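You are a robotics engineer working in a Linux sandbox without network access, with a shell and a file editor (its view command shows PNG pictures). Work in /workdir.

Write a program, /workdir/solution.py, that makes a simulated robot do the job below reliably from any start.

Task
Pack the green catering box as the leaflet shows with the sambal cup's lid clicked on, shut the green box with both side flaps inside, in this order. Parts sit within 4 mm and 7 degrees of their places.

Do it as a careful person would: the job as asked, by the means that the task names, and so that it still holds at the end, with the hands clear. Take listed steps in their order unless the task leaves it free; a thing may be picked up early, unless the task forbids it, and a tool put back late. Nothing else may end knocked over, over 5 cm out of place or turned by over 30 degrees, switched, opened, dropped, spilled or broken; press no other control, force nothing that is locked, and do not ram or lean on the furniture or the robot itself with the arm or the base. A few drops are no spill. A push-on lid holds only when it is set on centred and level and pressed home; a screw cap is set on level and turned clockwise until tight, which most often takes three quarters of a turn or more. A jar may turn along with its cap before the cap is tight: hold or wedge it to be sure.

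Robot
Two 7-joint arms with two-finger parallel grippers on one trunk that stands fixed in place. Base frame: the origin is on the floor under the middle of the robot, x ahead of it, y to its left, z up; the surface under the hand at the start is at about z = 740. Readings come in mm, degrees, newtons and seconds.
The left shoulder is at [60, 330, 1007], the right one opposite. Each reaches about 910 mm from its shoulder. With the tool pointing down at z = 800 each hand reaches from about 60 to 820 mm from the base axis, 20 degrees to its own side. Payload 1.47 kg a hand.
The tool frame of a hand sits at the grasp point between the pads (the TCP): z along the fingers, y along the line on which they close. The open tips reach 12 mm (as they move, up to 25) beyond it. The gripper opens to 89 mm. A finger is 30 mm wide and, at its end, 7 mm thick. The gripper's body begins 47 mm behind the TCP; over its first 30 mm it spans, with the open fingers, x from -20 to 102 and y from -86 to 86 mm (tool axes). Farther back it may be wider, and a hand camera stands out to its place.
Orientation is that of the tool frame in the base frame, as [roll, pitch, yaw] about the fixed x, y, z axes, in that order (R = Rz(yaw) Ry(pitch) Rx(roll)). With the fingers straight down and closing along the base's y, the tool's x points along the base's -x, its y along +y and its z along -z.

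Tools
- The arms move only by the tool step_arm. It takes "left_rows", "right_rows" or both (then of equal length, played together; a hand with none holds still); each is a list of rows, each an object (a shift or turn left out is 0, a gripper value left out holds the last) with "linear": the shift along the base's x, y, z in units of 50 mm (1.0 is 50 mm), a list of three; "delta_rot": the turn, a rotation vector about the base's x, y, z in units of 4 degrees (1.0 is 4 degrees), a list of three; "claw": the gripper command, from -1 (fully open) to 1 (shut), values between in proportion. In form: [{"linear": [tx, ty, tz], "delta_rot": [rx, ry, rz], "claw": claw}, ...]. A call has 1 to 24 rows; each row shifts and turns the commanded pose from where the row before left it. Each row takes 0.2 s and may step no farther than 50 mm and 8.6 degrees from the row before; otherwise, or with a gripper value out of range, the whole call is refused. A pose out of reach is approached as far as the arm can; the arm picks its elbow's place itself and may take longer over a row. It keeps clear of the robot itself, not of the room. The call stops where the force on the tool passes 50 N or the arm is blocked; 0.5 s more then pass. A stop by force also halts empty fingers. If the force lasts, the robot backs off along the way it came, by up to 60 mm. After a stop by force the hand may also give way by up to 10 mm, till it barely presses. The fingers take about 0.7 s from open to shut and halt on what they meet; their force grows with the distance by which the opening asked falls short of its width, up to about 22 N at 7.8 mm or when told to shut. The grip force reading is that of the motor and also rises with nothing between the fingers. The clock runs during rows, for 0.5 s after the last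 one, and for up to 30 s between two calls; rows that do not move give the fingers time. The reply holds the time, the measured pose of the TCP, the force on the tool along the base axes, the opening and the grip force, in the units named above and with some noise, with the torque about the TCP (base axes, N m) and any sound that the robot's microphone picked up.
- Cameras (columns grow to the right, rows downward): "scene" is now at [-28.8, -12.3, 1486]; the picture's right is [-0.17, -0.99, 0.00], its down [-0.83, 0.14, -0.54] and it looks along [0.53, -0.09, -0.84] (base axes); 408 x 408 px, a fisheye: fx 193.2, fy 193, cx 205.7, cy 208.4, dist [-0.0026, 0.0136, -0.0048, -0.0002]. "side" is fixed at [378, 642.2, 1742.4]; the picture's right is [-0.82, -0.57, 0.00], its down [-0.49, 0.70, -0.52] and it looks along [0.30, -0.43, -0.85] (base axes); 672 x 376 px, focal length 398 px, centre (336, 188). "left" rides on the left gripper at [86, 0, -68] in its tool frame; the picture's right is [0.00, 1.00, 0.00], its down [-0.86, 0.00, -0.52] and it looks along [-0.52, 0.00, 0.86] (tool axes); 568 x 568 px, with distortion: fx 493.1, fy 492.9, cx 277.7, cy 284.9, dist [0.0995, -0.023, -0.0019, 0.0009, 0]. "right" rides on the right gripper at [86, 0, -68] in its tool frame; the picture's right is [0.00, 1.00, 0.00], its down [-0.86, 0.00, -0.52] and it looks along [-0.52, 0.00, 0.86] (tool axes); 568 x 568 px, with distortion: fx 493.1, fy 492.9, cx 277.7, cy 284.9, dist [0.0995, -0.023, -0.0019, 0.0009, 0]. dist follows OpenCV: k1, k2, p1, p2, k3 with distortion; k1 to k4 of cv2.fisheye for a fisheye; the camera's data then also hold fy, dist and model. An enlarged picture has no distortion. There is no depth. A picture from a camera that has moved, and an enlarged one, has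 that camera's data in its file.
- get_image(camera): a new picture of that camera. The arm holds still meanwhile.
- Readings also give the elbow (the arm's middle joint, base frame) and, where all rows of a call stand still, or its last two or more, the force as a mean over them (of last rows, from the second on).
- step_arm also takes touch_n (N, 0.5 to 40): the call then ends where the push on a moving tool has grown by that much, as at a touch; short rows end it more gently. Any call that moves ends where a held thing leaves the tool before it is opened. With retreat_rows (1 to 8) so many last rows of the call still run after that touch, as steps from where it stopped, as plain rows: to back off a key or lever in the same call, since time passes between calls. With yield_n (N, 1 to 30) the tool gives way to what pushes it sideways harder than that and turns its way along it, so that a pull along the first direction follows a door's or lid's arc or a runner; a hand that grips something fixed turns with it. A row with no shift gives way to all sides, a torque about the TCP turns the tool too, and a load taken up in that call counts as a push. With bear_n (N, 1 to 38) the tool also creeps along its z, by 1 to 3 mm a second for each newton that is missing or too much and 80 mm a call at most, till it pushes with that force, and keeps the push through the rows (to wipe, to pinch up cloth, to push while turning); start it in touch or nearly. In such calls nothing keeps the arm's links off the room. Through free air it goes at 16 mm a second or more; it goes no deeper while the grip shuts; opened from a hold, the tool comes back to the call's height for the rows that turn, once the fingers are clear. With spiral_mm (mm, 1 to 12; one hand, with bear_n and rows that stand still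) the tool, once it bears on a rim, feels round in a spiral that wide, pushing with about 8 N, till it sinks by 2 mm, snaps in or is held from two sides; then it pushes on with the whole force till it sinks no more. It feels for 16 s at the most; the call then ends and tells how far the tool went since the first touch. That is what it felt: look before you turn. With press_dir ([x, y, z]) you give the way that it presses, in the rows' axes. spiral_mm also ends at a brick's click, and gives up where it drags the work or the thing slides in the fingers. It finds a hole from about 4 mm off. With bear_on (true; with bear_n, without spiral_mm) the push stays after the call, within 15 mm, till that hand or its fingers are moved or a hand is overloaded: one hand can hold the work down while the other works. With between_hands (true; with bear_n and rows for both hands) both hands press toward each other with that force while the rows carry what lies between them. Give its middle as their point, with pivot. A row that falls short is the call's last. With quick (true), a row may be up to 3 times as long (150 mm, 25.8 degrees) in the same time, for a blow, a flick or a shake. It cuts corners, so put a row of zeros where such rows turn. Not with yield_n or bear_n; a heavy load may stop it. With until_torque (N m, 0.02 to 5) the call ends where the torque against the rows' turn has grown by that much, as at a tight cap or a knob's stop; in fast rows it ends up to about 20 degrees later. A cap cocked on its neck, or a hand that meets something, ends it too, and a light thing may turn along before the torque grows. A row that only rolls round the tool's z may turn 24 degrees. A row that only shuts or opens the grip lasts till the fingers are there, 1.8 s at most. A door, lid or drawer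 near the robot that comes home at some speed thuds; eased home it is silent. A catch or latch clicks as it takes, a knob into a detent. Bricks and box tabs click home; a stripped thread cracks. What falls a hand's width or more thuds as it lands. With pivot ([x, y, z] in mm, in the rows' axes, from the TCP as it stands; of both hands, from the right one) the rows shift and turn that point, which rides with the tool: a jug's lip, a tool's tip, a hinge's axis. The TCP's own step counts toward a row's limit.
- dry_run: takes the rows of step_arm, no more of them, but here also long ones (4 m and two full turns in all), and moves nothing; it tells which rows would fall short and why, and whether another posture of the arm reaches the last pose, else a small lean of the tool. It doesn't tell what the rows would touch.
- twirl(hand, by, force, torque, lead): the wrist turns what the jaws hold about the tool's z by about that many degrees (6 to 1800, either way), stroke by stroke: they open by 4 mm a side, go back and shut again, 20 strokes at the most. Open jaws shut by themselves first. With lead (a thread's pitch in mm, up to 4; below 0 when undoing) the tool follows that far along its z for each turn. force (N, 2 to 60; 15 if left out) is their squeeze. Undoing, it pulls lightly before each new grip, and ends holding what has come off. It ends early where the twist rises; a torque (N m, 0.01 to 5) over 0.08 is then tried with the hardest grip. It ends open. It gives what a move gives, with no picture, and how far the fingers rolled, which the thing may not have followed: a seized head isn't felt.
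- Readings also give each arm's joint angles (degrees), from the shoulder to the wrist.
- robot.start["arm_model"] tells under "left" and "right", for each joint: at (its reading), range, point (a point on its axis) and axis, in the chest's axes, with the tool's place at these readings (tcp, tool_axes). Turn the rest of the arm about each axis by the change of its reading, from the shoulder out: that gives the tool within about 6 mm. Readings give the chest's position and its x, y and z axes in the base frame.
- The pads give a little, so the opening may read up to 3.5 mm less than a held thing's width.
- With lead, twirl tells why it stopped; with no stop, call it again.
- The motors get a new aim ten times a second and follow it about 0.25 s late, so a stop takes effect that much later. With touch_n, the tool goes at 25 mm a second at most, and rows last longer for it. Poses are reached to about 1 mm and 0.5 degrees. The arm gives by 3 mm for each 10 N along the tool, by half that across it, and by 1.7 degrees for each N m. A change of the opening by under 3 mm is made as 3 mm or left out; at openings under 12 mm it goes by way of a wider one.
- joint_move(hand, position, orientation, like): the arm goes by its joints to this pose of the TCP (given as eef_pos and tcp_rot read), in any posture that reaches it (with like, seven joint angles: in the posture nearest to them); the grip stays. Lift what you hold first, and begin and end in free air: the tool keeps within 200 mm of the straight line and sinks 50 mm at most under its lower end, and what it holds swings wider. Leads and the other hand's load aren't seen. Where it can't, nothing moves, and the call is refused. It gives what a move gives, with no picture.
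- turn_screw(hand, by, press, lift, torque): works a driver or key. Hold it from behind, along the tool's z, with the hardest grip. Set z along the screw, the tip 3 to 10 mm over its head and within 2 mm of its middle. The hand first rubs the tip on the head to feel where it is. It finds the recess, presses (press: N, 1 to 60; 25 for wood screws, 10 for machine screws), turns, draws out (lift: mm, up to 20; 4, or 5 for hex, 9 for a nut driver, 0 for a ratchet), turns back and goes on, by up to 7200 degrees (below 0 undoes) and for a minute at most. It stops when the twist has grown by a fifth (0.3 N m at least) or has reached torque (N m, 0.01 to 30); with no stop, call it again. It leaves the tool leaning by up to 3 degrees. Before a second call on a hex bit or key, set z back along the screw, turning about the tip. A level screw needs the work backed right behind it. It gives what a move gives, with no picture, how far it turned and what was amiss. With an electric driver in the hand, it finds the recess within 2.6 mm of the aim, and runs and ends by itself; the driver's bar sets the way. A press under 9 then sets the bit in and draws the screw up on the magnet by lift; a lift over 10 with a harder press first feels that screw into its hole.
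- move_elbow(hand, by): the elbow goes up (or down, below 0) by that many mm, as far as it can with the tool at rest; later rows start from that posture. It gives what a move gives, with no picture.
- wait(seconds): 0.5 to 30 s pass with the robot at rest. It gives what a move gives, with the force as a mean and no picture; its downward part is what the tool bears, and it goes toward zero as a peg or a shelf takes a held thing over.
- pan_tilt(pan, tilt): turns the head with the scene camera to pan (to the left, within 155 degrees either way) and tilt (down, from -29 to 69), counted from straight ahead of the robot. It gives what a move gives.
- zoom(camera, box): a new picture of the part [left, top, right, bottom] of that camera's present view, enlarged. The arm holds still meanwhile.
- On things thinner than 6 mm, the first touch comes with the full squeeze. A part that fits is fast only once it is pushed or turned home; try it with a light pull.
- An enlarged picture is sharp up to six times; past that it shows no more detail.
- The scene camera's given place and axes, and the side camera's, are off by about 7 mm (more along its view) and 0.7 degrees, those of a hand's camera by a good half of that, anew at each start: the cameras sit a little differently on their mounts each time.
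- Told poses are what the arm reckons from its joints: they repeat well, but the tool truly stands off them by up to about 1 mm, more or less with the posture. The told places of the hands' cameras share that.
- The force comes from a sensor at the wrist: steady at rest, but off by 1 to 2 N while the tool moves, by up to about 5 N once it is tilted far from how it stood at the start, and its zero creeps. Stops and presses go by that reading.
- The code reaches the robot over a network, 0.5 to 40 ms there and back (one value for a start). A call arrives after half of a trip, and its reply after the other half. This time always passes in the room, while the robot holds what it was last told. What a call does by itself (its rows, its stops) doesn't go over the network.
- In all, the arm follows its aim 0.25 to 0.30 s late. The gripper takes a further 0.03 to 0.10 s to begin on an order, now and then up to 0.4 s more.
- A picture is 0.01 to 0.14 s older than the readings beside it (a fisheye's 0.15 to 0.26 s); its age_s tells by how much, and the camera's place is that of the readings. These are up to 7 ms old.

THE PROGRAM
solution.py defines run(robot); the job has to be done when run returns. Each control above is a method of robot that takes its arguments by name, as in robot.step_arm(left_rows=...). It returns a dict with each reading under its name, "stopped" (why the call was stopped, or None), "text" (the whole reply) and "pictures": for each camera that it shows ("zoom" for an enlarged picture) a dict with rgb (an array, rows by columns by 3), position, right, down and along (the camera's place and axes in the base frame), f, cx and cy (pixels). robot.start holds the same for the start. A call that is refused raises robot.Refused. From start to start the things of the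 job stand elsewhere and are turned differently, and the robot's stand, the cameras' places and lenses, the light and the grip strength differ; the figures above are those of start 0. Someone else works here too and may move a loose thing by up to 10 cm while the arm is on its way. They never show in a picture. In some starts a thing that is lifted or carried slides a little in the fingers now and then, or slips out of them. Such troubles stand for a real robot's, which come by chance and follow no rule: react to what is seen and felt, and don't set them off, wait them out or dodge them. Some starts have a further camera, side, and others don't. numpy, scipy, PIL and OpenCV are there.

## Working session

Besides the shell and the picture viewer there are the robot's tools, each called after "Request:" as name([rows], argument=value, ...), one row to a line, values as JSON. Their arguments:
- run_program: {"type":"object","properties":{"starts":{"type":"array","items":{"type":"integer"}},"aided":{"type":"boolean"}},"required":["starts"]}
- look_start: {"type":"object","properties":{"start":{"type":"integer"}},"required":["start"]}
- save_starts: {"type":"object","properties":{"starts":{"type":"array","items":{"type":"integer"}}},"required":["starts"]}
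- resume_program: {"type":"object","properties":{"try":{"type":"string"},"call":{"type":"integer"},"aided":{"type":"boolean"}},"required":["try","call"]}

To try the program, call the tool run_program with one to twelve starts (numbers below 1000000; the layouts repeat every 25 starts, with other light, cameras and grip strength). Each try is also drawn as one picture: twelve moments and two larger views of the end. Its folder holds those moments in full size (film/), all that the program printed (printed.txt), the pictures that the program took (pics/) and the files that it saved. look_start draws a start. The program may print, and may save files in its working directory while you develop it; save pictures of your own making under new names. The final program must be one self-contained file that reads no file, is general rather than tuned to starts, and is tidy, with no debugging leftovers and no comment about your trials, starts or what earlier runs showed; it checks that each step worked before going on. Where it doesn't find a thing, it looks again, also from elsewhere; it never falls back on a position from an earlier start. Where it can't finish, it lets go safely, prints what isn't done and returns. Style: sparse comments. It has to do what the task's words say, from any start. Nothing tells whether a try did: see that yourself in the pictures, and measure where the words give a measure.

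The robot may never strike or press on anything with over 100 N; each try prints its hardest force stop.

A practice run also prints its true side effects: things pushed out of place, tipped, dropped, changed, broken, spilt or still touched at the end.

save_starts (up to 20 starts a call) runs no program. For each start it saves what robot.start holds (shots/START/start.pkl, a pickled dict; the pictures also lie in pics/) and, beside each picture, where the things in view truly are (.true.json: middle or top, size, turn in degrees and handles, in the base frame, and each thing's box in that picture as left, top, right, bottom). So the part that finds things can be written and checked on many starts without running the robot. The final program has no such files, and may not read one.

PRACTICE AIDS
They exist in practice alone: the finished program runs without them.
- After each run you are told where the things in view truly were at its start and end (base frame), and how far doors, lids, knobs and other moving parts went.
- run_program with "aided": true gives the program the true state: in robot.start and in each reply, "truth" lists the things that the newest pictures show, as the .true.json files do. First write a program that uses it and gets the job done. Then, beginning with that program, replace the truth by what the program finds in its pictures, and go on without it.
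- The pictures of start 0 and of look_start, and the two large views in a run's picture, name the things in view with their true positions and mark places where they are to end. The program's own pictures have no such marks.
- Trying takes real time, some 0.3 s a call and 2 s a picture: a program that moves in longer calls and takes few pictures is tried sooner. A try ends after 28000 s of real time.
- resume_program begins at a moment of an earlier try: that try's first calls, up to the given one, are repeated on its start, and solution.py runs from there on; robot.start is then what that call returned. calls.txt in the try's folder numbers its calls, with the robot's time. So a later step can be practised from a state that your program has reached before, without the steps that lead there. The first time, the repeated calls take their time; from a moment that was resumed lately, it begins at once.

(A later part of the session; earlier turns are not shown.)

```bash
cd /workdir; cat src/c_things.py; cat src/b_arm.py
```

```text
# ---------------------------------------------------------------- the things, each with its origin in the middle of its base

RIM = (105.5, 69.1, 56.7)
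FOOT = (95, 62.8)
LID = (101.9, 139.5)
LID_AT_REST = 105.0
ALMOST_IN = 65.0
HALF_SHUT = 48.0
FOLDED = 98.0
SPRUNG = 52.0
FLAP = [(0, 22.5), (18, 20), (26, 12), (47.5, 15), (47.5, 73), (0, 136)]
DIVIDERS = [((-23.7, -58), (-23.7, 58)), ((-23.7, 8.2), (86, 8.2)), ((-86, -23.6), (-23.7, -23.6)),
            ((26.3, -58), (26.3, 8.2)), ((59, -58), (59, 8.2))]
EDGES = [(-86.7, -58.8), (86.7, -58.8), (86.7, 58.8), (-86.7, 58.8)]
WALLS = [(a, b, 19.3) for a, b in DIVIDERS] + [(a, b, 25.5) for a, b in zip(EDGES, EDGES[1:] + EDGES[:1])]
SIZE = {'box': (211, 138, 57), 'liner': (176, 120, 26), 'rice': (54, 75, 40), 'drumstick': (98, 42, 32), 'cup': (40, 40, 30),
        'cap': (45, 45, 10), 'tofu': (27, 56, 29), 'tempeh': (21, 57, 32), 'cucumber': (55, 26, 25)}
PLACE = {'liner': ('box', (0, 0, 1)), 'rice': ('liner', (-55.8, 17.7, 3)), 'drumstick': ('liner', (30.9, 33.5, 3)),
         'cup': ('liner', (0.4, -24.5, 3)), 'cap': ('cup', (0, 0, 23)), 'tofu': ('liner', (42.4, -25, 3)),
         'tempeh': ('liner', (72.8, -25, 3)), 'cucumber': ('liner', (-55.6, -40.8, 3))}
ORDER = ('liner', 'drumstick', 'rice', 'cup', 'cap', 'tofu', 'tempeh', 'cucumber')
THINGS = ('box',) + ORDER
ROUND = ('cup', 'cap')
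FOODS = ('rice', 'drumstick', 'tofu', 'tempeh', 'cucumber')
# How a thing may come to lie after a fall, and from what tilt it drops back onto its base.
LYING = {'rice': [ry(90)], 'drumstick': [rx(75), rx(-75)], 'cup': [ry(85), ry(180)], 'cap': [ry(180)], 'tofu': [ry(90)], 'tempeh': [ry(90)]}
STEADY = {'rice': 25, 'drumstick': 40, 'cup': 12, 'cap': 66, 'tofu': 18, 'tempeh': 10, 'cucumber': 30}


def middle(name, pose):
    return apply(pose, (0, 0, SIZE[name][2] / 2))


def lid_frame(angle):
    """In the box's frame; the lid runs along -y from its hinge, and is shut at 0."""
    return shift(0, *RIM[1:]) @ rx(-angle)


def flap_frame(side, angle, fold):
    return lid_frame(angle) @ shift(side * LID[0]) @ ry(side * fold)


def box_blocks(angle, *folds):
    parts = [block((-FOOT[0], FOOT[0]), (-FOOT[1], FOOT[1]), (0, 1)),
             block((-LID[0], LID[0]), (-LID[1] - 3, 0), (-0.5, 4), lid_frame(angle))]
    for side, fold in zip((-1, 1), folds):
        flap = flap_frame(side, angle, fold)
        parts += [block((-1, 0), (-66, 66), (0, 58), rz(90 - 90 * side) @ shift(FOOT[0]) @ ry(10.9)),
                  block((-1, 0), (-101, 101), (0, 57.4), rz(90 * side) @ shift(FOOT[1]) @ ry(7)),
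                  block((0, side * 47.5), (-78, -13), (-0.5, 3), flap),
                  block((0, side * 24), (-115, -78), (-0.5, 3), flap)]
    return parts


def solid(name):
    x, y, z = np.array(SIZE[name]) / (2, 2, 1)
    if name == 'liner':
        return [block((-x, x), (-y, y), (0, 3))] + [
            block((min(a[0], b[0]) - 1, max(a[0], b[0]) + 1), (min(a[1], b[1]) - 1, max(a[1], b[1]) + 1), (0, top))
            for a, b, top in WALLS]
    if name in ROUND:
        return [block((-0.96 * x, 0.96 * x), (-0.4 * x, 0.4 * x), (0, z), rz(a)) for a in (0, 45, 90, 135)]
    if name == 'drumstick':
        return [block((-x + 3, 2), (-y + 2, y - 2), (0, z - 3)), block((2, x), (-11, 11), (3, z - 6))]
    return [block((-x + 1, x - 1), (-y + 1, y - 1), (0, z - 2))]


def alike(name):
    """The turns about the vertical that leave a thing looking the same."""
    step = 30 if name in ROUND else 360 if name in ('box', 'liner', 'drumstick') else 180
    return np.array([rz(angle) for angle in range(0, 360, step)])


class Scene:
    """Where the things are believed to be, and the angles of the box's lid and flaps."""

    def __init__(self):
        self.at, self.trodden, self.dishes, self.failed, self.fallen = {}, [], [], [], set()
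        self.hinges, self.clicked = np.array([LID_AT_REST, 0, 0]), False

    def after(self, name, pose):
        """The scene as it would be with a thing at another pose."""
        then = copy.deepcopy(self)
        then.move(name, pose)
        return then

    def shape(self, name):
        return box_blocks(*self.hinges) if name == 'box' else solid(name)

    def blocks(self, *without):
        return [b for name, pose in self.at.items() if name not in without for b in carried(pose, self.shape(name))]

    def obstacles(self, *without):
        """The things, the table, the trunk, and what lies behind the things, where the leaflet and the bottle stand."""
        room = [block((0, 1200), (-900, 900), (TABLE - 50, TABLE)), block((-200, 150), (-200, 200), (0, 1600))]
        for y in range(-600, 601, 200):
            back = max([780] + [spot[0] + 50 for spot in self.trodden if abs(spot[1] - y) < 220])
            room.append(block((0, 200), (-100, 100), (0, 310), shift(back, y, TABLE) @ ry(30)))
        return self.blocks(*without) + room

    def inside(self, name):
        if name == 'box' or not {'box', name} <= self.at.keys():
            return False
        return (np.abs(middle(name, inv(self.at['box']) @ self.at[name])[:2]) < RIM[:2]).all()

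    def stands(self, name):
        return tilt_of(self.at[name]) < 1 and self.at[name][2, 3] < TABLE + (30 if name == 'cap' else 6)

    def contents(self):
        return [name for name in ORDER if self.inside(name)]

    def move(self, name, pose):
        if name == 'box':
            self.at.update({rider: pose @ inv(self.at[name]) @ self.at[rider] for rider in self.contents()})
        if name == 'cap' and self.clicked:
            self.at['cup'] = pose @ inv(shift(*PLACE['cap'][1]))
        self.at[name] = pose
        self.trodden.append(pose[:2, 3])

    def target(self, name):
        parent, spot = PLACE[name]
        base = self.target('cup') if name == 'cap' and self.clicked else self.at[parent]
        return shift(*base[:3, 3]) @ rz(yaw_of(self.at['box' if parent == 'box' else 'liner'])) @ shift(*spot)

    def error(self, name):
        """How far a thing is from its place, in mm and in degrees."""
        pose, target = self.at[name], self.target(name)
        turn = tilt_of(pose) if name in ROUND else norm(turn_between(pose @ alike(name), target)).min()
        return np.array([norm(middle(name, pose) - middle(name, target)), turn])

    def remedy(self, name):
        """The shift and the turn that bring a thing to its place, counted half from the liner and half from the box."""
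        pose, ideal = self.at[name], self.after('liner', self.target('liner'))
        turns = turn_between(pose @ alike(name), self.target(name))[:, 2]
        return ((self.target(name) + ideal.target(name)) / 2 - pose)[:2, 3], min(turns, key=abs) * (name in FOODS)

    def floors(self, name, point):
        """The heights of what may lie under a thing at that point."""
        if name != 'liner' and self.after(name, shift(*point)).inside(name):
            return [TABLE + (4 if self.inside('liner') else 1)]
        away = min((norm((dish[:3, 3] - point)[:2]) for dish, _ in self.dishes), default=0 if name in FOODS else np.inf)
        return [floor for floor, likely in ((TABLE, away > 40), (TABLE + 4, away < 100)) if likely]

    @property
    def capped(self):
        return self.clicked or self.inside('cap') and self.error('cap')[0] < 5

    def packed(self, name):
        if name == 'cup' and self.clicked:
            return True
        return self.inside(name) and (self.error(name) < (16 if name in ROUND else 10, 12)).all() and (name != 'cap' or self.clicked)


# ---------------------------------------------------------------- how each thing is held

def pinch(point, heading, lean, width, depth=0.0, roll=0.0):
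    """The tool's pose when the pads' lowest corner reaches depth past point."""
    corner = np.interp(abs(lean), [0, 20], [15.5, 5])
    ahead = np.sign(lean) * (15.5 * np.cos(np.radians(lean)) - corner)
    above = 15.5 * abs(np.sin(np.radians(lean))) - depth
    return shift(*point) @ rz(heading) @ rx(roll) @ shift(ahead, 0, above) @ downward(0, lean) @ shift(z=-tip(width))


Grip = collections.namedtuple('Grip', 'width approach squeeze release drop')
GRIP = {'box': Grip(0.4, 24, 0, 14, shift(0, 0, 0.5)),
        'liner': Grip(2, 18, 0, 12, shift(0, 0, 0.5)),
        'rice': Grip(52, 72, 50, 57, shift(0, 1, 8)),
        'drumstick': Grip(39, 60, 36.5, 43, shift(1, -2, 14) @ rz(-2)),
        'cup': Grip(39.6, 60, 36, 45, shift(-0.8, 0, 0.5)),
        'cap': Grip(44.6, 62, 37, 49, shift(0, 0, 0.5)),
        'tofu': Grip(23.5, 44, 25.8, 28, shift(0, 0, 10)),
        'tempeh': Grip(20, 40, 17.5, 23.5, shift(0, 0, 10)),
        'cucumber': Grip(24.8, 44, 22.5, 28, shift(0, 1.5, 14))}
LEANS = (0, 12, 20, 26, 32, 38, -12, -20)
HOVER = 72.0


@functools.cache
def grasps(name):
    """Ways to hold a thing, as the tool's poses in the thing's frame, and how much each is disliked."""
    if name == 'box':
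        ways = [((s * 101.5, -10, 35), h, 0, 11 * s * np.sign(h)) for s in (1, -1) for h in (-90, 90)]
        ways += [((x, -66.5, 35), h, 0, 7 if h == 0 else -7) for x in (0, -45, 45) for h in (0, 180)]
    elif name == 'liner':
        ways = [((x, y, 8), h, 0, 0) for x, y in ((0, 8.2), (-55, -23.6), (62, 58.8), (-60, 58.8)) for h in (0, 180)]
        ways += [((x, y, 8), h, 0, 0) for x, y in ((-23.7, 31), (26.3, -22), (59, -22)) for h in (90, -90)]
    elif name == 'drumstick':
        ways = [((-20, 0, 14.3), h, 5, 19 if h == 0 else -19) for h in (0, 180)]
    else:
        height = {'rice': 17, 'cup': 15, 'cap': 1.5, 'tofu': 14.5, 'tempeh': 19, 'cucumber': 11.5}[name]
        headings = range(0, 360, 30) if name in ROUND else (0, 180) if name == 'cucumber' else (90, -90)
        ways = [((0, 0, height), h, 0, 0) for h in headings]
    poses = [pinch(point, h, lean, GRIP[name].width, depth, roll) for point, h, depth, roll in ways for lean in LEANS]
    return np.array(poses), np.array([abs(lean) + 12 * (lean < 0) + 0.1 * norm(w[0][:2]) for w in ways for lean in LEANS])


def fork(side, angle, fold, width=3.5, back=0.0, aside=0.0, out=0.0):
    """The tool's pose, in the box's frame, when the fingers straddle a flap from above."""
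    return (flap_frame(side, angle, fold) @ shift((30 + out) * side, -74 - back, -aside) @ rx(-90) @ rz(90 + 90 * side)
            @ shift(z=-tip(width)))


# ---------------------------------------------------------------- the arms

Load = collections.namedtuple('Load', 'name pose shape origin way')


class Arm:
    def __init__(self, rig, name):
        self.rig, self.name = rig, name
        self.side = 1 if name == 'left' else -1
        model, chest = rig.state['arm_model'][name], np.array(rig.state['chest position'])
        self.zero, self.limits = np.array(model['at']), np.array(model['range'])
        self.pivots, self.axes = np.array(model['point']) + chest, unit(np.array(model['axis']))
        self.tool = shift(*(model['tcp'] + chest))
        self.tool[:3, :3] = np.array(model['tool_axes']).T
        self.mount = self.told_mount = inv(self.pose) @ camera_pose(rig.state['pictures'][name])
        self.grey = np.full(3, 128, np.float32)
        self.rest = viewpoint([430, 0, 790], 590, 90 * self.side, -44)
        self.other = self.load = None

    def read(self, key):
        return np.array(self.rig.state[f'{self.name}_{key}'], float)

    @property
    def pose(self):
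        pose = shift(*self.read('eef_pos'))
        pose[:3, :3] = Rotation.from_euler('xyz', self.read('tcp_rot'), degrees=True).as_matrix()
        return pose

    @property
    def width(self):
        return float(self.read('grip_width'))

    @property
    def force(self):
        return self.read('contact_force')

    @property
    def burden(self):
        return carried(self.load.pose, self.load.shape) if self.load else []

    def azimuth(self, point):
        return bearing(np.asarray(point)[..., :2] - self.pivots[0, :2])

    def twist(self, pose):
        """The camera's heading, counted from the way the arm points."""
        return wrap(bearing(pose[..., :3, 1]) + 90 - self.azimuth(pose[..., :3, 3]))

    def forward(self, joints):
        """The tool's poses, and a point on each joint's axis and its direction."""
        turn, offset = np.eye(3)[None], np.zeros((len(joints), 3))
        points, axes = [], []
        for angle, pivot, axis in zip((joints - self.zero).T, self.pivots, self.axes):
            points.append(turn @ pivot + offset)
            axes.append(np.broadcast_to(turn @ axis, offset.shape))
            turn = turn @ Rotation.from_rotvec(np.outer(angle, axis), degrees=True).as_matrix()
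            offset = points[-1] - turn @ pivot
        poses = np.tile(np.eye(4), (len(joints), 1, 1))
        poses[:, :3, :3], poses[:, :3, 3] = turn, offset
        return poses @ self.tool, np.stack(points, 1), np.stack(axes, 1)

    def leeway(self, poses, points, obstacles):
        """How far the arm stays from the wall on the right, from the other shoulder and from the tall things ahead."""
        hand = poses[:, 1] @ np.array([(111, 0, -80, 1), (0, 70, -60, 1), (0, -70, -60, 1)]).T - 10
        tall = [(middle, half) for middle, half in obstacles if middle[2, 3] > TABLE + 70 and middle[0, 3] > 200]
        gaps = [points[:, 2:, 1] - (90, 90, 75, 75, 60) - self.rig.wall, hand - self.rig.wall,
                norm(points[:, 4:] - self.other.pivots[0]) - 220]
        gaps += [distances(spots, tall) - 66 for spots in np.linspace(points[:, 4], points[:, 3], 6)[:3] if tall]
        return np.hstack(gaps).min(1)

    def converge(self, joints, poses, rounds, swivel=False):
        """Moves joint angles by the least that reaches the poses; the third joint only if it may swivel."""
        for _ in range(rounds):
            reached, points, axes = self.forward(joints)
            error = np.hstack([(poses - reached)[:, :3, 3], 250 * np.radians(turn_between(reached, poses))])
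            jac = np.concatenate([np.cross(axes, reached[:, None, :3, 3] - points), 250 * axes], -1)
            jac[:, 2] *= swivel
            step = np.linalg.solve(jac.transpose(0, 2, 1) @ jac + 100 * np.eye(6), error[..., None])
            step = np.degrees(jac @ step)[..., 0]
            joints = joints + step * np.minimum(1, 25 / (np.abs(step).max(1, keepdims=True) + 1e-9))
            joints[:, 3] = np.maximum(joints[:, 3], 30)
        return joints, points, norm(error)

    def solve(self, poses, spare=0.0, obstacles=()):
        """Joint angles with the elbow up, and whether each pose is within easy reach."""
        poses = np.asarray(poses).reshape(-1, 4, 4)
        joints = np.tile([0.0, 10, 0, 100, 0, 70, 0], (len(poses), 1))
        joints[:, 0], joints[:, 6] = -self.side * self.azimuth(poses[:, :3, 3]), self.side * self.twist(poses)
        joints, points, error = self.converge(joints, poses, 18)
        room = np.c_[joints - self.limits[:, 0] - 6, self.limits[:, 1] - joints - 6, 159 - joints[:, 3],
                     joints[:, 3] - 32, joints[:, 5] - 9, self.leeway(poses, points, obstacles) / 2 + 2]
        return joints, (error < 1) & (room.min(1) > spare)

    def steady_rows(self, poses):
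        """How many of the poses the arm can follow before its elbow has drifted aside."""
        joints = self.read('joint angles')[None]
        for row, pose in enumerate(poses):
            joints = self.converge(joints, pose[None], 3, swivel=True)[0]
            if abs(joints[0, 2]) > 22:
                return max(row, 1)
        return len(poses)

    def glide(self, a, b, share):
        """Poses between a and b that keep the wrist off its stop."""
        heading = [self.twist(p) + self.azimuth(p[:3, 3]) for p in (a, b)]
        first = rz(-heading[0]) @ a
        tilt = turn_between(first, rz(-heading[1]) @ b)
        poses = np.array([rz(heading[0] + s * (heading[1] - heading[0])) @ spin(s * tilt) @ first for s in share])
        poses[:, :3, 3] = a[:3, 3] + np.outer(share, b[:3, 3] - a[:3, 3])
        return poses

    def path(self, stops, step=40.0, turn=8.0):
        """One pose a row, from the first stop through the others, resting for a row at each corner."""
        poses = [stops[0]]
        for a, b in zip(stops, stops[1:]):
            probe = self.glide(a, b, np.linspace(0, 1, 5))
            angle = norm(turn_between(probe[:-1], probe[1:])).max() * 4
            rows = max(1, int(np.ceil(max(norm(b[:3, 3] - a[:3, 3]) / step, angle / turn))))
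            poses += [*self.glide(a, b, np.arange(1, rows + 1) / rows), b]
        return np.array(poses[:-1])

    def grip(self, width):
        self.rig.call('step_arm', **{f'{self.name}_rows': [{'claw': float(np.clip(1 - 2 * width / OPEN, -1, 1))}]})

    def swing(self, pose, joints):
        """Goes to a pose in free air by the joints."""
        angles = Rotation.from_matrix(pose[:3, :3]).as_euler('xyz', degrees=True)
        return self.rig.call('joint_move', hand=self.name, position=pose[:3, 3].tolist(), orientation=angles.tolist(),
                             like=joints.tolist())['stopped']


class Rig:
    def __init__(self, robot):
        self.robot, self.state, self.heard, self.wall = robot, dict(robot.start), '', NEAREST_WALL
        self.arms = self.left, self.right = Arm(self, 'left'), Arm(self, 'right')
        self.left.other, self.right.other = self.right, self.left

    def call(self, tool, **arguments):
        try:
            reply = getattr(self.robot, tool)(**arguments)
        except self.robot.Refused as refusal:
            raise Trouble(f'{tool} was refused: {refusal}')
        self.state.update(reply)
        self.heard += str(reply.get('heard', ''))
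        return reply

    def play(self, paths, **options):
        """Runs the arms' paths together and lets them come to rest; returns why they stopped early, if they did."""
        steps = np.array([np.r_[np.c_[np.diff(poses[:, :3, 3], axis=0) / 50, turn_between(poses[:-1], poses[1:]) / 4], np.zeros((2, 6))]
                          for poses in paths.values()])
        parts = (np.maximum(norm(steps[..., :3]), norm(steps[..., 3:]) / 2.1).max(0) + 1).astype(int)
        steps = np.repeat(steps / parts[:, None], parts, 1)
        for first in range(0, parts.sum(), 24):
            rows = {f'{arm.name}_rows': [{'linear': row[:3].tolist(), 'delta_rot': row[3:].tolist()} for row in some]
                    for arm, some in zip(paths, steps[:, first:first + 24])}
            stopped = self.call('step_arm', **rows, **options)['stopped']
            if stopped:
                return stopped
        return None


def viewpoint(target, distance, heading, slant=0.0):
    """The tool pose whose camera faces target: from straight above, or slanted toward heading."""
    return shift(*target) @ rz(heading) @ ry(-slant) @ rz(-90) @ rx(180) @ shift(z=-distance) @ inv(MOUNT)
```

```bash
cd /workdir; cat runs/060_start69/printed.txt | cut -c1-260 | tail -20; echo; cat runs/059_start74/printed.txt | cut -c1-260 | tail -22; grep -ln spiral dev/*.py; cat dev/wrap.py
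```

```text
0 [1.5 0. ] off [ 0.8 -0.5] IN rel [ 0.  0. 15.] t0 0 F [0.2 0.3 0.4] cup[-1.4 -2.5 -1.5] line[-0.  -3.  -0.5]0 False
1 [-1.1  1. ] off [ 0.4 -1.3] IN rel [ 0.  0. 18.] t3 0 F [0.4 0.2 0.1] cup[-1.4 -3.5 -1.5] line[ 0.  -2.  -0.5]0 False
2 [ 0.1 -1.5] off [ 2.8 -2.4] IN rel [ 1.  0. 16.] t0 0 F [0.1 0.3 0. ] cup[ 0.6 -3.5 -1.5] line[ 0.  -2.  -0.5]0 False
3 [0.9 1.2] off [ 1.9 -0.3] IN rel [ 0. -1. 18.] t1 0 F [-0.1  0.2  0. ] cup[-2.4 -3.5 -1.5] line[-0.  -3.  -0.5]0 False
4 [-1.5 -0.2] off [ 1.2 -2.8] IN rel [ 1.  0. 15.] t0 0 F [-0.1  0.3  0.1] cup[-0.4 -4.5 -1.5] line[ 0.  -2.  -0.5]0 False
5 [ 1.2 -0.9] off [ 3.  -0.9] IN rel [-1.  0. 16.] t1 0 F [0.2 0.2 0.1] cup[-0.4 -1.5 -1.5] line[ 0.  -2.  -0.5]0 False
6 [-0.3  1.5] off [ 0.9 -0.4] the cap does not go over the rim rel [-1. -1. 19.] t1 2 F [ 0.  -0.1  3.6] cup[-5.4 -1.5 -0.5] line[-0.  -3.  -1.5]0 False
7 [-0.8 -1.3] off [-0.3 -5.2] the cap does not go over the rim rel [-2.  0. 18.] t3 1 F [ 0.  -1.1  6.4] cup[-5.4  0.5 -0.5] line[-1.  -1.  -1.5]0 False
8 [1.4 0.4] off [-0.6 -5. ] IN rel [ 1.  1. 15.] t0 0 F [0.1 0.5 0.3] cup[-1.4 -1.5 -1.5] line[-2.  -2.  -0.5]0 False
9 [-1.3  0.7] off [-0.4  0.3] the cap does not go over the rim rel [-2. -1. 18.] t3 1 F [ 0.3 -0.1  3.5] cup[-6.4 -0.5 -0.5] line[-3.  -2.  -1.5]0 False
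10 [ 0.5 -1.4] off [-0.1 -4. ] IN rel [ 0. -1. 15.] t0 0 F [0.4 0.2 0. ] cup[-3.4 -2.5 -1.5] line[-3.  -2.  -0.5]0 False
11 [0.6 1.4] off [ 1.1 -0.3] IN rel [ 0.  0. 16.] t0 0 F [0.3 0.3 0.2] cup[-5.4 -2.5 -1.5] line[-3.  -2.  -0.5]0 False
12 [-1.4 -0.6] off [ 1.1 -3.2] IN rel [ 0.  0. 16.] t1 0 F [0.4 0.7 0.3] cup[-3.4 -4.5 -1.5] line[-3.  -2.  -0.5]0 False
13 [ 0. -0.] off [ 2.8 -0.5] IN rel [ 0.  0. 13.] t1 1 F [0.5 0.2 0.8] cup[-3.4 -4.5 -0.5] line[-3.  -2.  -0.5]0 True
t=704 cpu=8

10 4.5 1.5 e [-0.6  1.4] z 2.1 F 0.0 0.1 ['cup[0 0]t0 rel[ 5  0 19]t10', 'cup[-1  1]t0 rel[ 0 -1 19]t10', 'cup[-3  0]t0 rel[ 0  0 16]t0'] IN cup[ 2.6 -2.5 -1.5]
10 4.5 1.5 e [-1.3  0.7] z 2.5 F 0.1 -0.1 ['cup[0 0]t0 rel[ 5  1 19]t9', 'cup[-1  0]t0 rel[ 0  0 20]t10', 'cup[-3  1]t0 rel[-1  0 16]t1'] IN cup[ 2.6 -2.5 -1.5]
10 4.5 1.5 e [0.  1.5] z 1.9 F 0.1 -0.1 ['cup[ 0 -1]t0 rel[ 6  0 18]t10', 'cup[-4  0]t0 rel[ 4  0 19]t10', 'cup[-3 -1]t0 rel[ 0  0 16]t0'] IN cup[ 2.6 -2.5 -1.5]
10 4.5 1.5 e [-1.5  0. ] z 1.7 F -0.1 -0.1 ['cup[0 1]t0 rel[ 4  0 18]t10', 'cup[-3  1]t0 rel[ 2  0 19]t10', 'cup[-4  1]t0 rel[ 0  0 15]t0'] IN cup[ 2.6 -1.5 -1.5]
10 4.5 1.5 e [1.5 0. ] z 1.8 F -0.1 0.0 ['cup[ 0 -2]t0 rel[ 3  0 18]t9', 'cup[-2 -2]t0 rel[ 0  0 19]t10', 'cup[-4 -1]t0 rel[ 0  0 16]t1'] IN cup[ 2.6 -2.5 -1.5]
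10 4.5 1.5 e [-0.  -1.5] z 1.3 F -0.2 0.2 ['cup[0 0]t0 rel[ 3  0 18]t10', 'cup[-4  0]t0 rel[ 0  0 18]t10', 'cup[-5 -1]t1 rel[ 0  0 14]t1'] IN cup[ 2.6 -2.5 -1.5]
13 4.5 1.5 e [-0.6  1.4] z 0.7 F 0.3 2.5 ['cup[0 0]t0 rel[ 5  0 18]t13', 'cup[0 0]t0 rel[ 0  0 19]t12', 'cup[-3  0]t0 rel[ 0  0 15]t0'] OUT cup[ 5.6 -2.5 -1.5]
13 4.5 1.5 e [-1.3  0.7] z 0.4 F 0.1 1.9 ['cup[-1  2]t0 rel[ 5  0 18]t13', 'cup[-2  1]t0 rel[ 1  0 18]t12', 'cup[-3  1]t0 rel[-1  0 15]t1'] OUT cup[ 7.6 -3.5 -1.5]
13 4.5 1.5 e [0.  1.5] z 0.6 F 0.4 0.7 ['cup[0 0]t0 rel[ 6  0 18]t13', 'cup[-1  0]t0 rel[ 1  0 18]t12', 'cup[-2 -1]t1 rel[-1  0 14]t1'] IN cup[ 4.6 -1.5 -1.5]
13 4.5 1.5 e [-1.5  0. ] z 0.2 F 0.1 2.1 ['cup[0 2]t0 rel[ 5  0 18]t13', 'cup[-3  1]t0 rel[ 2  0 18]t12', 'cup[-4  2]t0 rel[ 0  0 15]t1'] OUT cup[ 9.6 -3.5 -1.5]
t=554 cpu=6


# ================= dev only
import pickle, time as _time, traceback
np.set_printoptions(precision=1, suppress=True, linewidth=200)
SHORT={'green catering box':'box','divided liner':'liner','paper rice parcel':'rice','fried drumstick':'drumstick','sambal cup':'cup','sambal cup lid':'cap','fried tofu':'tofu','fried tempeh':'tempeh','baby cucumber':'cucumber'}
BEGAN=_time.time(); WALL=[2100]
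TRACE=open('trace.txt','w'); TR={}; HELD=set(); LOG=open('log.txt','w'); SHOTS=[]; J=[None]; NC=[0]; CTX=[]
def log(*a): print(f"[{NC[0]} {J[0].rig.state['time']:.0f}]",*a,file=LOG,flush=True)
def tpose(n):
    t=TR[n]; return shift(*t['centre'][:2],t['centre'][2]-t['size'][2]/2)@rz(t['yaw'])
def terr(n,P):
    if n not in TR or P is None: return ''
    T=tpose(n); per=360 if n in('box','liner','drumstick') else 180
    d=apply(P,(0,0,TR[n]['size'][2]/2))-TR[n]['centre']; d=d@level(P)[:3,:3]
    return f"err {d} "+('' if n in ROUND else f"{(yaw_of(P)-yaw_of(T)+per/2)%per-per/2:.1f}")
KNOWN={'stopped','text','time','chest position','chest axes','head pan, tilt','truth','arm_model','pictures'}|{h+'_'+k for h in('left','right') for k in('eef_pos','tcp_rot','contact_force','mean force','ft_torque','grip_width','finger_force','joint angles','elbow')}|{'taken'}|{h+" joints allow a turn about the tool's z of" for h in('left','right')}; SAID=set()
def joints(): return ' '.join(a.name[0]+str(a.read('joint angles').round().astype(int).tolist()).replace(' ','') for a in J[0].arms)
_call=Rig.call
def call(self,tool,**k):
    if _time.time()-BEGAN>WALL[0]: raise RuntimeError('wall time is up')
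    t0=self.state['time']; r=_call(self,tool,**k); NC[0]+=1
    if tool!='get_image':
        hs=[a for a in self.arms if a.name+'_rows' in k or k.get('hand')==a.name]
        print(NC[0],'/'.join(CTX[-2:]),tool[:5],max([len(k.get(a.name+'_rows',[])) for a in self.arms]),f"{r['time']-t0:.1f}s",*[f"{a.name[0]} {a.pose[:3,3].round(1)} {a.read('joint angles').round().astype(int).tolist()} w{a.width} g{a.read('finger_force')} F{a.force}" for a in hs],file=TRACE,flush=True)
    for t in r.get('truth') or []:
        n=SHORT.get(t['name'],t['name']); o=TR.get(n)
        if o and n in SIZE and n not in HELD and not any(a.load and a.load.name==n for a in self.arms) and norm(np.subtract(t['centre'],o['centre']))>8: log('  MOVED',n,o['centre'],'->',t['centre'],t['yaw'],t['tilt'],'/'.join(CTX))
        if n in HELD and not any(a.load and a.load.name==n for a in self.arms): HELD.discard(n)
        TR[n]=t
    HELD.update(a.load.name for a in self.arms if a.load)
    if r.get('stopped'): log('STOP',tool,r['stopped'][:200],joints())
    extra=set(r)-KNOWN
    lines=[l for l in r['text'].split('\n') if l and l.split(':')[0] not in KNOWN and not l.startswith('stopped')]
    for l in lines:
        key=''.join(c for c in l if not c.isdigit())[:40]
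        if key not in SAID or 'sound' in l or 'hear' in l: SAID.add(key); log('TEXT',tool,l[:260])
    return r
Rig.call=call
_snap=Eyes.snap
def snap(self,arm):
    v=_snap(self,arm); v.index=len(SHOTS)
    pic=dict(v.picture); pic['rgb']=cv2.imencode('.png',np.asarray(pic['rgb']))[1]
    SHOTS.append(dict(hand=arm.name,pic=pic,width=arm.width,truth=dict(TR),at=dict(self.scene.at),load=arm.load and tuple(arm.load[:2]),near=v.near,hinges=self.scene.hinges.copy(),ctx=list(CTX),call=NC[0],mount=arm.mount,grey=arm.grey,packed=self.scene.contents()))
    if arm.load and arm.load.name in TR: log('  held',v.index,terr(arm.load.name,v.tool@arm.load.pose),'tilt',TR[arm.load.name].get('tilt'),arm.width,arm.read('finger_force'),'J3',arm.read('joint angles')[2])
    return v
Eyes.snap=snap
_fit=Eyes.fit
def fit(self,name,views,guess,*a,**k):
    f=_fit(self,name,views,guess,*a,**k)
    if not CTX or CTX[-1] not in('search','locate','hollow_up'): log('  fit',name,[v.index for v in views],f'{f.agreement:.2f} moved {apart(f.pose,guess):.1f}',terr(name,f.pose),f.hinges if name=='box' else '')
    return f
Eyes.fit=fit
def traced(cls,fn,after=None,quiet=False):
    f=getattr(cls,fn)
    def g(self,*a,**k):
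        CTX.append(fn); t=_time.process_time()
        if not quiet: log(fn,*[x if isinstance(x,str) else x.name for x in a if isinstance(x,(str,Arm))])
        try: r=f(self,*a,**k)
        except Trouble as e: log('TROUBLE in',fn,e); raise
        finally: CTX.pop()
        if after: after(self,r,*a)
        return r
    setattr(cls,fn,g)
traced(Eyes,'search',lambda s,r,n,v,*a:log('  search',n,len(v),f'{r[0][0]:.2f}',terr(n,r[0].pose)) if 'locate' not in CTX else 0,True)
traced(Eyes,'calibrate',lambda s,r,*a:log('  mounts',*[np.r_[(inv(m.told_mount)@m.mount)[:3,3],10*turn_between(m.told_mount,m.mount)] for m in s.rig.arms],terr('box',s.scene.at.get('box'))))
def desc(G): return f"{round(bearing(G[:3,1])+90)%360}/{np.degrees(np.arcsin(G[2,0])):.0f}"
traced(Job,'take',lambda s,r,n,w:log('  took',w.arm.name,desc(w.grasp),f'cost {w.cost:.0f} width {w.arm.width} force {w.arm.read("finger_force")}'))
traced(Eyes,'locate',lambda s,r,n,v,p:log('  LOCATE',n,[w.index for w in v],f'{r.agreement:.2f}',r.pose is not None and f"tilt {tilt_of(r.pose):.0f} true {TR.get(n,{}).get('tilt')} err {middle(n,r.pose)-TR.get(n,{}).get('centre',0)} in {s.scene.after(n,r.pose).inside(n)}"),True)
traced(Eyes,'hollow_up',lambda s,r,*a:log('  HOLLOW',np.array(r)*100,TR.get('cap',{}).get('tilt')),True)
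_plan=rescue_plan
def rescue_plan(arms,scene,name,detour=True):
    t=_time.process_time(); r=_plan(arms,scene,name,detour)
    if detour:
        pickle.dump(dict(scene=vars(scene),start=START,wall=arms[0].rig.wall,name=name),open(f'rescue_{NC[0]}.pkl','wb'))
        log('  RESCUE',name,f'{_time.process_time()-t:.0f}s',r and f"{r[0].arm.name} cost {r[0].cost:.0f} pick {desc(scene.at[name]@r[0].grasp)} place {desc(r[1]@r[0].grasp)} tilt {tilt_of(r[1]):.0f} at {r[1][:3,3]} w {r[0].grip.width:.0f}/{r[0].grip.approach:.0f} out {r[0].out}")
    return r
traced(Job,'tucked',lambda s,r:log('  tucked',r))
for fn in ('survey','rescue','unload','bring','put','hunt','set_aside','set_box','shut','inspect','nudge','slide','click','press_cap','look_round_box','unfork','recover','tuck_in','press_lid','bend_lid'): traced(Job,fn)
def result(n):
    if n not in TR or 'box' not in TR: return '?'
    B=tpose('box'); want=Scene(); want.at['box']=B; want.at['liner']=want.target('liner'); want.at['cup']=want.target('cup'); W=want.target(n); per=360 if n in('liner','drumstick') else 180
    return f"{n[:4]}{apply(inv(W),TR[n]['centre'])-(0,0,TR[n]['size'][2]/2)}"+('' if n in ROUND else f"{(TR[n]['yaw']-yaw_of(B)+per/2)%per-per/2:.0f}")
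def packed(s,r,n):
    log('  ALL',*[result(m) for m in s.scene.contents()])
    log('  RESULT',result(n),'believed',s.scene.error(n),joints()); pickle.dump(dict(wall=s.rig.wall,at=s.scene.at,trodden=s.scene.trodden,hinges=s.scene.hinges,clicked=s.scene.clicked,dishes=s.scene.dishes,mounts=[(a.mount,a.told_mount,a.grey) for a in s.arms],start=START),open(f'state_{NC[0]}.pkl','wb'))
traced(Job,'pack',packed)
_grip=Arm.grip
def peek(arm,tag):
    n=arm.load.name; J[0].eyes.snap(arm)
    if n in TR and n!='box': log('  '+tag,result(n),'tilt',TR[n]['tilt'],'box',TR['box']['centre'],TR['box']['yaw'],result('liner'),'lid',TR.get('box lid',{}).get('now'),'hand',arm.name[0],desc(inv(arm.load.pose)))
def grip(self,w):
    let=self.load and TR and CTX and CTX[-1]=='put'
    if let: peek(self,'BEFORE')
    r=_grip(self,w)
    if let: J[0].rig.call('wait',seconds=0.5); peek(self,'AFTER')
    if w<55 and w!=GRIP['box'].approach and w not in(18,44,40) and CTX and CTX[-1] in ('take','tuck_in','press_lid'): log('  grip',w,self.width,self.read('finger_force'))
    return r
Arm.grip=grip
_creep=Job.creep
def creep(self,arm,depth,idle,done,*a):
    z=arm.pose[:3,3]; n=NC[0]; r=_creep(self,arm,depth,idle,done,*a); log('  creep',depth,r,NC[0]-n,arm.pose[:3,3]-z,arm.force-idle,self.rig.heard[-30:]); return r
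Job.creep=creep
_check=Job.check_load
def check_load(self,arm,view=None):
    if not arm.load: return
    n=arm.load.name; P=arm.pose@arm.load.pose; O=arm.load.origin
    try: return _check(self,arm,view)
    except Trouble:
        J[0].rig.call('wait',seconds=1); J[0].rig.call('get_image',camera='scene'); J[0].eyes.snap(arm); t=TR.get(n,{})
        log('  SLIP',n,CTX,'from',O[:3,3],'at',P[:3,3],'lies',t.get('centre'),t.get('yaw'),'tilt',t.get('tilt'),t.get('foot_top_z'),'box',self.scene.at.get('box',np.eye(4))[:2,3]); raise
Job.check_load=check_load
_swing=Arm.swing
def swing(self,pose,like):
    q=self.read('joint angles'); r=_swing(self,pose,like)
    if np.abs(self.read('joint angles')-like).max()>25: log('  POSTURE',self.name,q.round(),'like',like.round(),'got',self.read('joint angles').round(),pose[:3,3].round())
    return r
Arm.swing=swing
_travel=Job.travel
def travel(self,arm,*goals,**k):
    try: return _travel(self,arm,*goals,**k)
    except Trouble as e:
        if 'no free way' in str(e):
            log('  NOWAY',arm.name,arm.pose[:3,3],joints(),goals[0][:3,3],len(goals)); pickle.dump(dict(scene=vars(self.scene),state={k:v for k,v in self.rig.state.items() if k!='pictures'},arm=arm.name,goals=goals,wall=self.rig.wall,load=arm.load and tuple(arm.load[:4])+(None,)),open(f'noway_{NC[0]}.pkl','wb'))
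        raise
Job.travel=travel
_init=Job.__init__
def init(self,robot): _init(self,robot); J[0]=self
Job.__init__=init
_run=run
def run(robot):
    global START
    START={k:v for k,v in robot.start.items() if k!='pictures'}; START['pictures']={h:robot.start['pictures'][h] for h in ('left','right') if h in robot.start.get('pictures',{})}
    t=_time.process_time()
    try: _run(robot)
    except Exception: log(traceback.format_exc()); print(traceback.format_exc()[-300:])
    pickle.dump(dict(shots=SHOTS,start=START),open('shots.pkl','wb'))
    print(f"t={J[0].rig.state['time']:.0f} cpu={_time.process_time()-t:.0f}",*([result(n) for n in ORDER] if TR else []))
```

```bash
cd /workdir; grep -n "RESCUE\|SLIP\|BEFORE cap\|AFTER cap\|HOLLOW\|LOCATE\|held" runs/057_start71/log.txt | cut -c1-200 | sed -n 20,75p; sed -n '/^def rescue_grasps/,$p' src/f_plan.py | head -90; grep -n "^def " src/f_plan.py
```

```text
186:[240 353]   held 63 err [-2.9  1.  -0.6]  tilt 0 39.7 18.5 J3 0.0
189:[245 358]   held 64 err [-3.1  0.8  0.2]  tilt 0 39.7 18.9 J3 0.2
191:[248 360]   held 65 err [-3.1  0.7  1.3]  tilt 0 45.1 0.1 J3 0.2
211:[272 400] STOP step_arm stopped in row 12 (right hand): the held thing left the tool; the commanded pose is now the measured one l[-6,-18,0,103,13,96,85] r[32,2,3,140,-31,40,106]
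212:[275 401]   SLIP cap ['pack', 'bring'] from [789.  -85.9 740. ] at [ 430.3 -134.2  811. ] lies [540.0, -248.0, 745.0] -64.0 tilt 180 [740.0, 750.0] box [467.1  35.6]
220:[289 424]   LOCATE cap [74, 75, 76, 77] 1.01 tilt 0 true 180 err [ 0.6  1.6 -0. ] in False
221:[289 424]   HOLLOW [56.1 71.5 25.7 28.4] 180
233:[293 431]   RESCUE cap 1s right cost 158 pick 61/62 place 120/-52 tilt 66 at [ 477.7 -236.   782.6] w 45/62 out [0. 0. 1.]
241:[309 458]   held 83 err [-0.1 -1.2 -1.7]  tilt 66 44.2 24.3 J3 2.5
244:[312 462]   held 84 err [ 0.1 -2.  -1.4]  tilt 65 44.2 25.2 J3 2.2
245:[312 462]   BEFORE cap[274.6  38.5  13.5] tilt 65 box [466.0, 35.0, 769.0] -90.0 line[ 0.  -1.  -0.5]-1 lid -9.6 hand r 300/-61
246:[315 464]   held 85 err [ 12.8 -53.8  39.5]  tilt 180 62.1 0.0 J3 2.2
247:[315 464]   AFTER cap[320.6  65.5 -27.5] tilt 180 box [466.0, 35.0, 769.0] -90.0 line[ 0.  -1.  -0.5]-1 lid -9.6 hand r 300/-61
250:[329 487]   LOCATE cap [88, 89, 90, 91] 1.00 tilt 0 true 180 err [ 1.   1.7 -0. ] in False
251:[329 487]   HOLLOW [51.5 27.4 23.8 25. ] 180
254:[329 487]   RESCUE cap 1s right cost 162 pick 291/62 place 90/-54 tilt 64 at [ 480.  -295.5  787.5] w 45/62 out [0. 0. 1.]
262:[349 514]   held 95 err [0.4 2.2 0.6]  tilt 64 43.5 22.0 J3 1.3
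265:[352 518]   held 96 err [-0.   2.9 -1.8]  tilt 64 43.5 21.1 J3 1.2
266:[352 518]   BEFORE cap[335.6  38.5  18.5] tilt 64 box [466.0, 35.0, 769.0] -90.0 line[ 0.  -1.  -0.5]-1 lid -9.6 hand r 60/-62
267:[355 520]   held 97 err [ 9.7 54.  44.2]  tilt 180 61.4 0.2 J3 1.2
268:[355 520]   AFTER cap[387.6  41.5 -27.5] tilt 180 box [466.0, 35.0, 769.0] -90.0 line[ 0.  -1.  -0.5]-1 lid -9.6 hand r 60/-62
271:[374 553]   LOCATE cap [100, 101, 102, 103] 1.00 tilt 0 true 180 err [ 1.5  0.8 -0. ] in False
272:[374 553]   HOLLOW [72.7 64.8 27.1 29. ] 180
275:[374 553]   RESCUE cap 1s right cost 162 pick 277/62 place 90/-54 tilt 64 at [ 480.  -355.5  787.5] w 45/62 out [0. 0. 1.]
283:[391 577]   held 107 err [0.3 3.2 2.2]  tilt 64 42.9 16.7 J3 0.1
286:[394 581]   held 108 err [-0.6  3.  -1.2]  tilt 64 42.9 16.8 J3 0.0
287:[394 581]   BEFORE cap[395.6  38.5  18.5] tilt 64 box [466.0, 35.0, 769.0] -90.0 line[ 0.  -1.  -0.5]-1 lid -9.6 hand r 90/-62
288:[397 583]   held 109 err [ 2.3 62.  45. ]  tilt 180 61.4 0.1 J3 0.0
289:[397 583]   AFTER cap[454.6  35.5 -27.5] tilt 180 box [466.0, 35.0, 769.0] -90.0 line[ 0.  -1.  -0.5]-1 lid -9.6 hand r 90/-62
292:[411 606]   LOCATE cap [112, 113, 114, 115] 1.00 tilt 0 true 180 err [ 1.6  0.9 -0. ] in False
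293:[411 606]   HOLLOW [72.1 79.1 23.6 28.4] 180
296:[411 606]   RESCUE cap 1s right cost 162 pick 255/62 place 120/-54 tilt 64 at [ 477.8 -416.1  787.5] w 45/62 out [0. 0. 1.]
304:[425 628]   held 119 err [-0.2  2.6  0.7]  tilt 64 44.2 22.0 J3 0.0
307:[431 636]   held 120 err [-0.4  1.7 -1.1]  tilt 64 44.2 21.7 J3 0.0
308:[431 636]   BEFORE cap[454.6  38.5  18.5] tilt 64 box [466.0, 35.0, 769.0] -90.0 line[ 0.  -1.  -0.5]-1 lid -9.6 hand r 105/-62
309:[434 638]   held 121 err [-5.7 39.9 44.9]  tilt 180 61.4 0.0 J3 0.0
310:[434 638]   AFTER cap[487.6  58.5 -27.5] tilt 180 box [466.0, 35.0, 769.0] -90.0 line[ 0.  -1.  -0.5]-1 lid -9.6 hand r 105/-62
313:[446 655]   LOCATE cap [124, 125, 126] 1.00 tilt 0 true 180 err [ 1.5  0.8 -0. ] in False
314:[446 655]   HOLLOW [74.3 75.8 29.1] 180
317:[446 655]   RESCUE cap 1s right cost 161 pick 243/62 place 120/-54 tilt 64 at [ 477.8 -416.1  787.5] w 45/62 out [0. 0. 1.]
325:[462 680]   held 130 err [-0.8  2.1  0.4]  tilt 64 43.2 16.2 J3 1.7
328:[466 685]   held 131 err [-0.2  2.3 -2. ]  tilt 64 43.2 16.6 J3 1.9
329:[466 685]   BEFORE cap[454.6  38.5  18.5] tilt 64 box [466.0, 35.0, 769.0] -90.0 line[ 0.  -1.  -0.5]-1 lid -9.6 hand r 120/-62
330:[469 687]   held 132 err [-13.2  53.7  44.3]  tilt 180 62.1 0.1 J3 1.9
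331:[469 687]   AFTER cap[500.6  64.5 -27.5] tilt 180 box [466.0, 35.0, 769.0] -90.0 line[ 0.  -1.  -0.5]-1 lid -9.6 hand r 120/-62
334:[481 705]   LOCATE cap [135, 136, 137] 1.00 tilt 0 true 180 err [ 1.   1.3 -0. ] in False
335:[481 705]   HOLLOW [63.4 74.3 29. ] 180
342:[491 717]   LOCATE cap [140, 141, 142] 1.00 tilt 0 true 180 err [ 0.8  1.4 -0. ] in False
343:[491 717]   HOLLOW [68.  77.7 28.4] 180
355:[497 732]   RESCUE cap 1s right cost 161 pick 242/62 place 90/-54 tilt 64 at [ 480.  -415.5  787.5] w 45/62 out [0. 0. 1.]
363:[512 756]   held 148 err [-0.9  2.5  0.9]  tilt 63 43.2 16.2 J3 0.3
366:[515 760]   held 149 err [-0.6  2.  -1.2]  tilt 64 43.2 16.5 J3 0.2
367:[515 760]   BEFORE cap[454.6  38.5  18.5] tilt 64 box [466.0, 35.0, 769.0] -90.0 line[ 0.  -1.  -0.5]-1 lid -9.6 hand r 120/-62
368:[518 762]   held 150 err [-12.8  57.6  44.8]  tilt 180 62.1 0.1 J3 0.2
369:[518 762]   AFTER cap[511.6  36.5 -27.5] tilt 180 box [466.0, 35.0, 769.0] -90.0 line[ 0.  -1.  -0.5]-1 lid -9.6 hand r 120/-62
372:[530 779]   LOCATE cap [153, 154, 155] 1.00 tilt 0 true 180 err [ 1.   1.6 -0. ] in False
9:def raised(pose, height):
13:def hover(pose, grasp, out=UP):
18:def route(arm, start, goal, body, obstacles, box=None, margin=10.0, spare=0.0):
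61:def can_swing(arm, goal, obstacles, margin=25.0):
70:def room_for_hand(pose, width, obstacles, out=UP):
75:def shunned(scene, poses):
81:def strain(arm, poses, obstacles):
93:def transfers(arms, scene, name, goal, leeway=0.0, enough=4):
126:def can_pick(arms, scene, name):
134:def carrying_route(scene, name, way, goal):
141:def best_transfer(arms, scene, name, goal, leeway=0.0):
153:def odd_grasps(name, pose):
172:def attitudes():
177:def footing(name, grasp, grip, rest):
190:def odd_transfers(arms, scene, name, rest):
208:def landings(scene, name, way, release):
219:def rescue_plan(arms, scene, name, detour=True):
231:def finger_rest(arms, scene, name):
244:def lid_blocks(scene):
248:def can_fork(arms, box, lid, spare=0.0):
254:def can_shut(arms, box):
260:def box_room(pose, lid):
265:def box_spots(arms, scene):
282:def side_spots(scene, name, reserved=()):
293:def hard_things(arms, scene, box):
```

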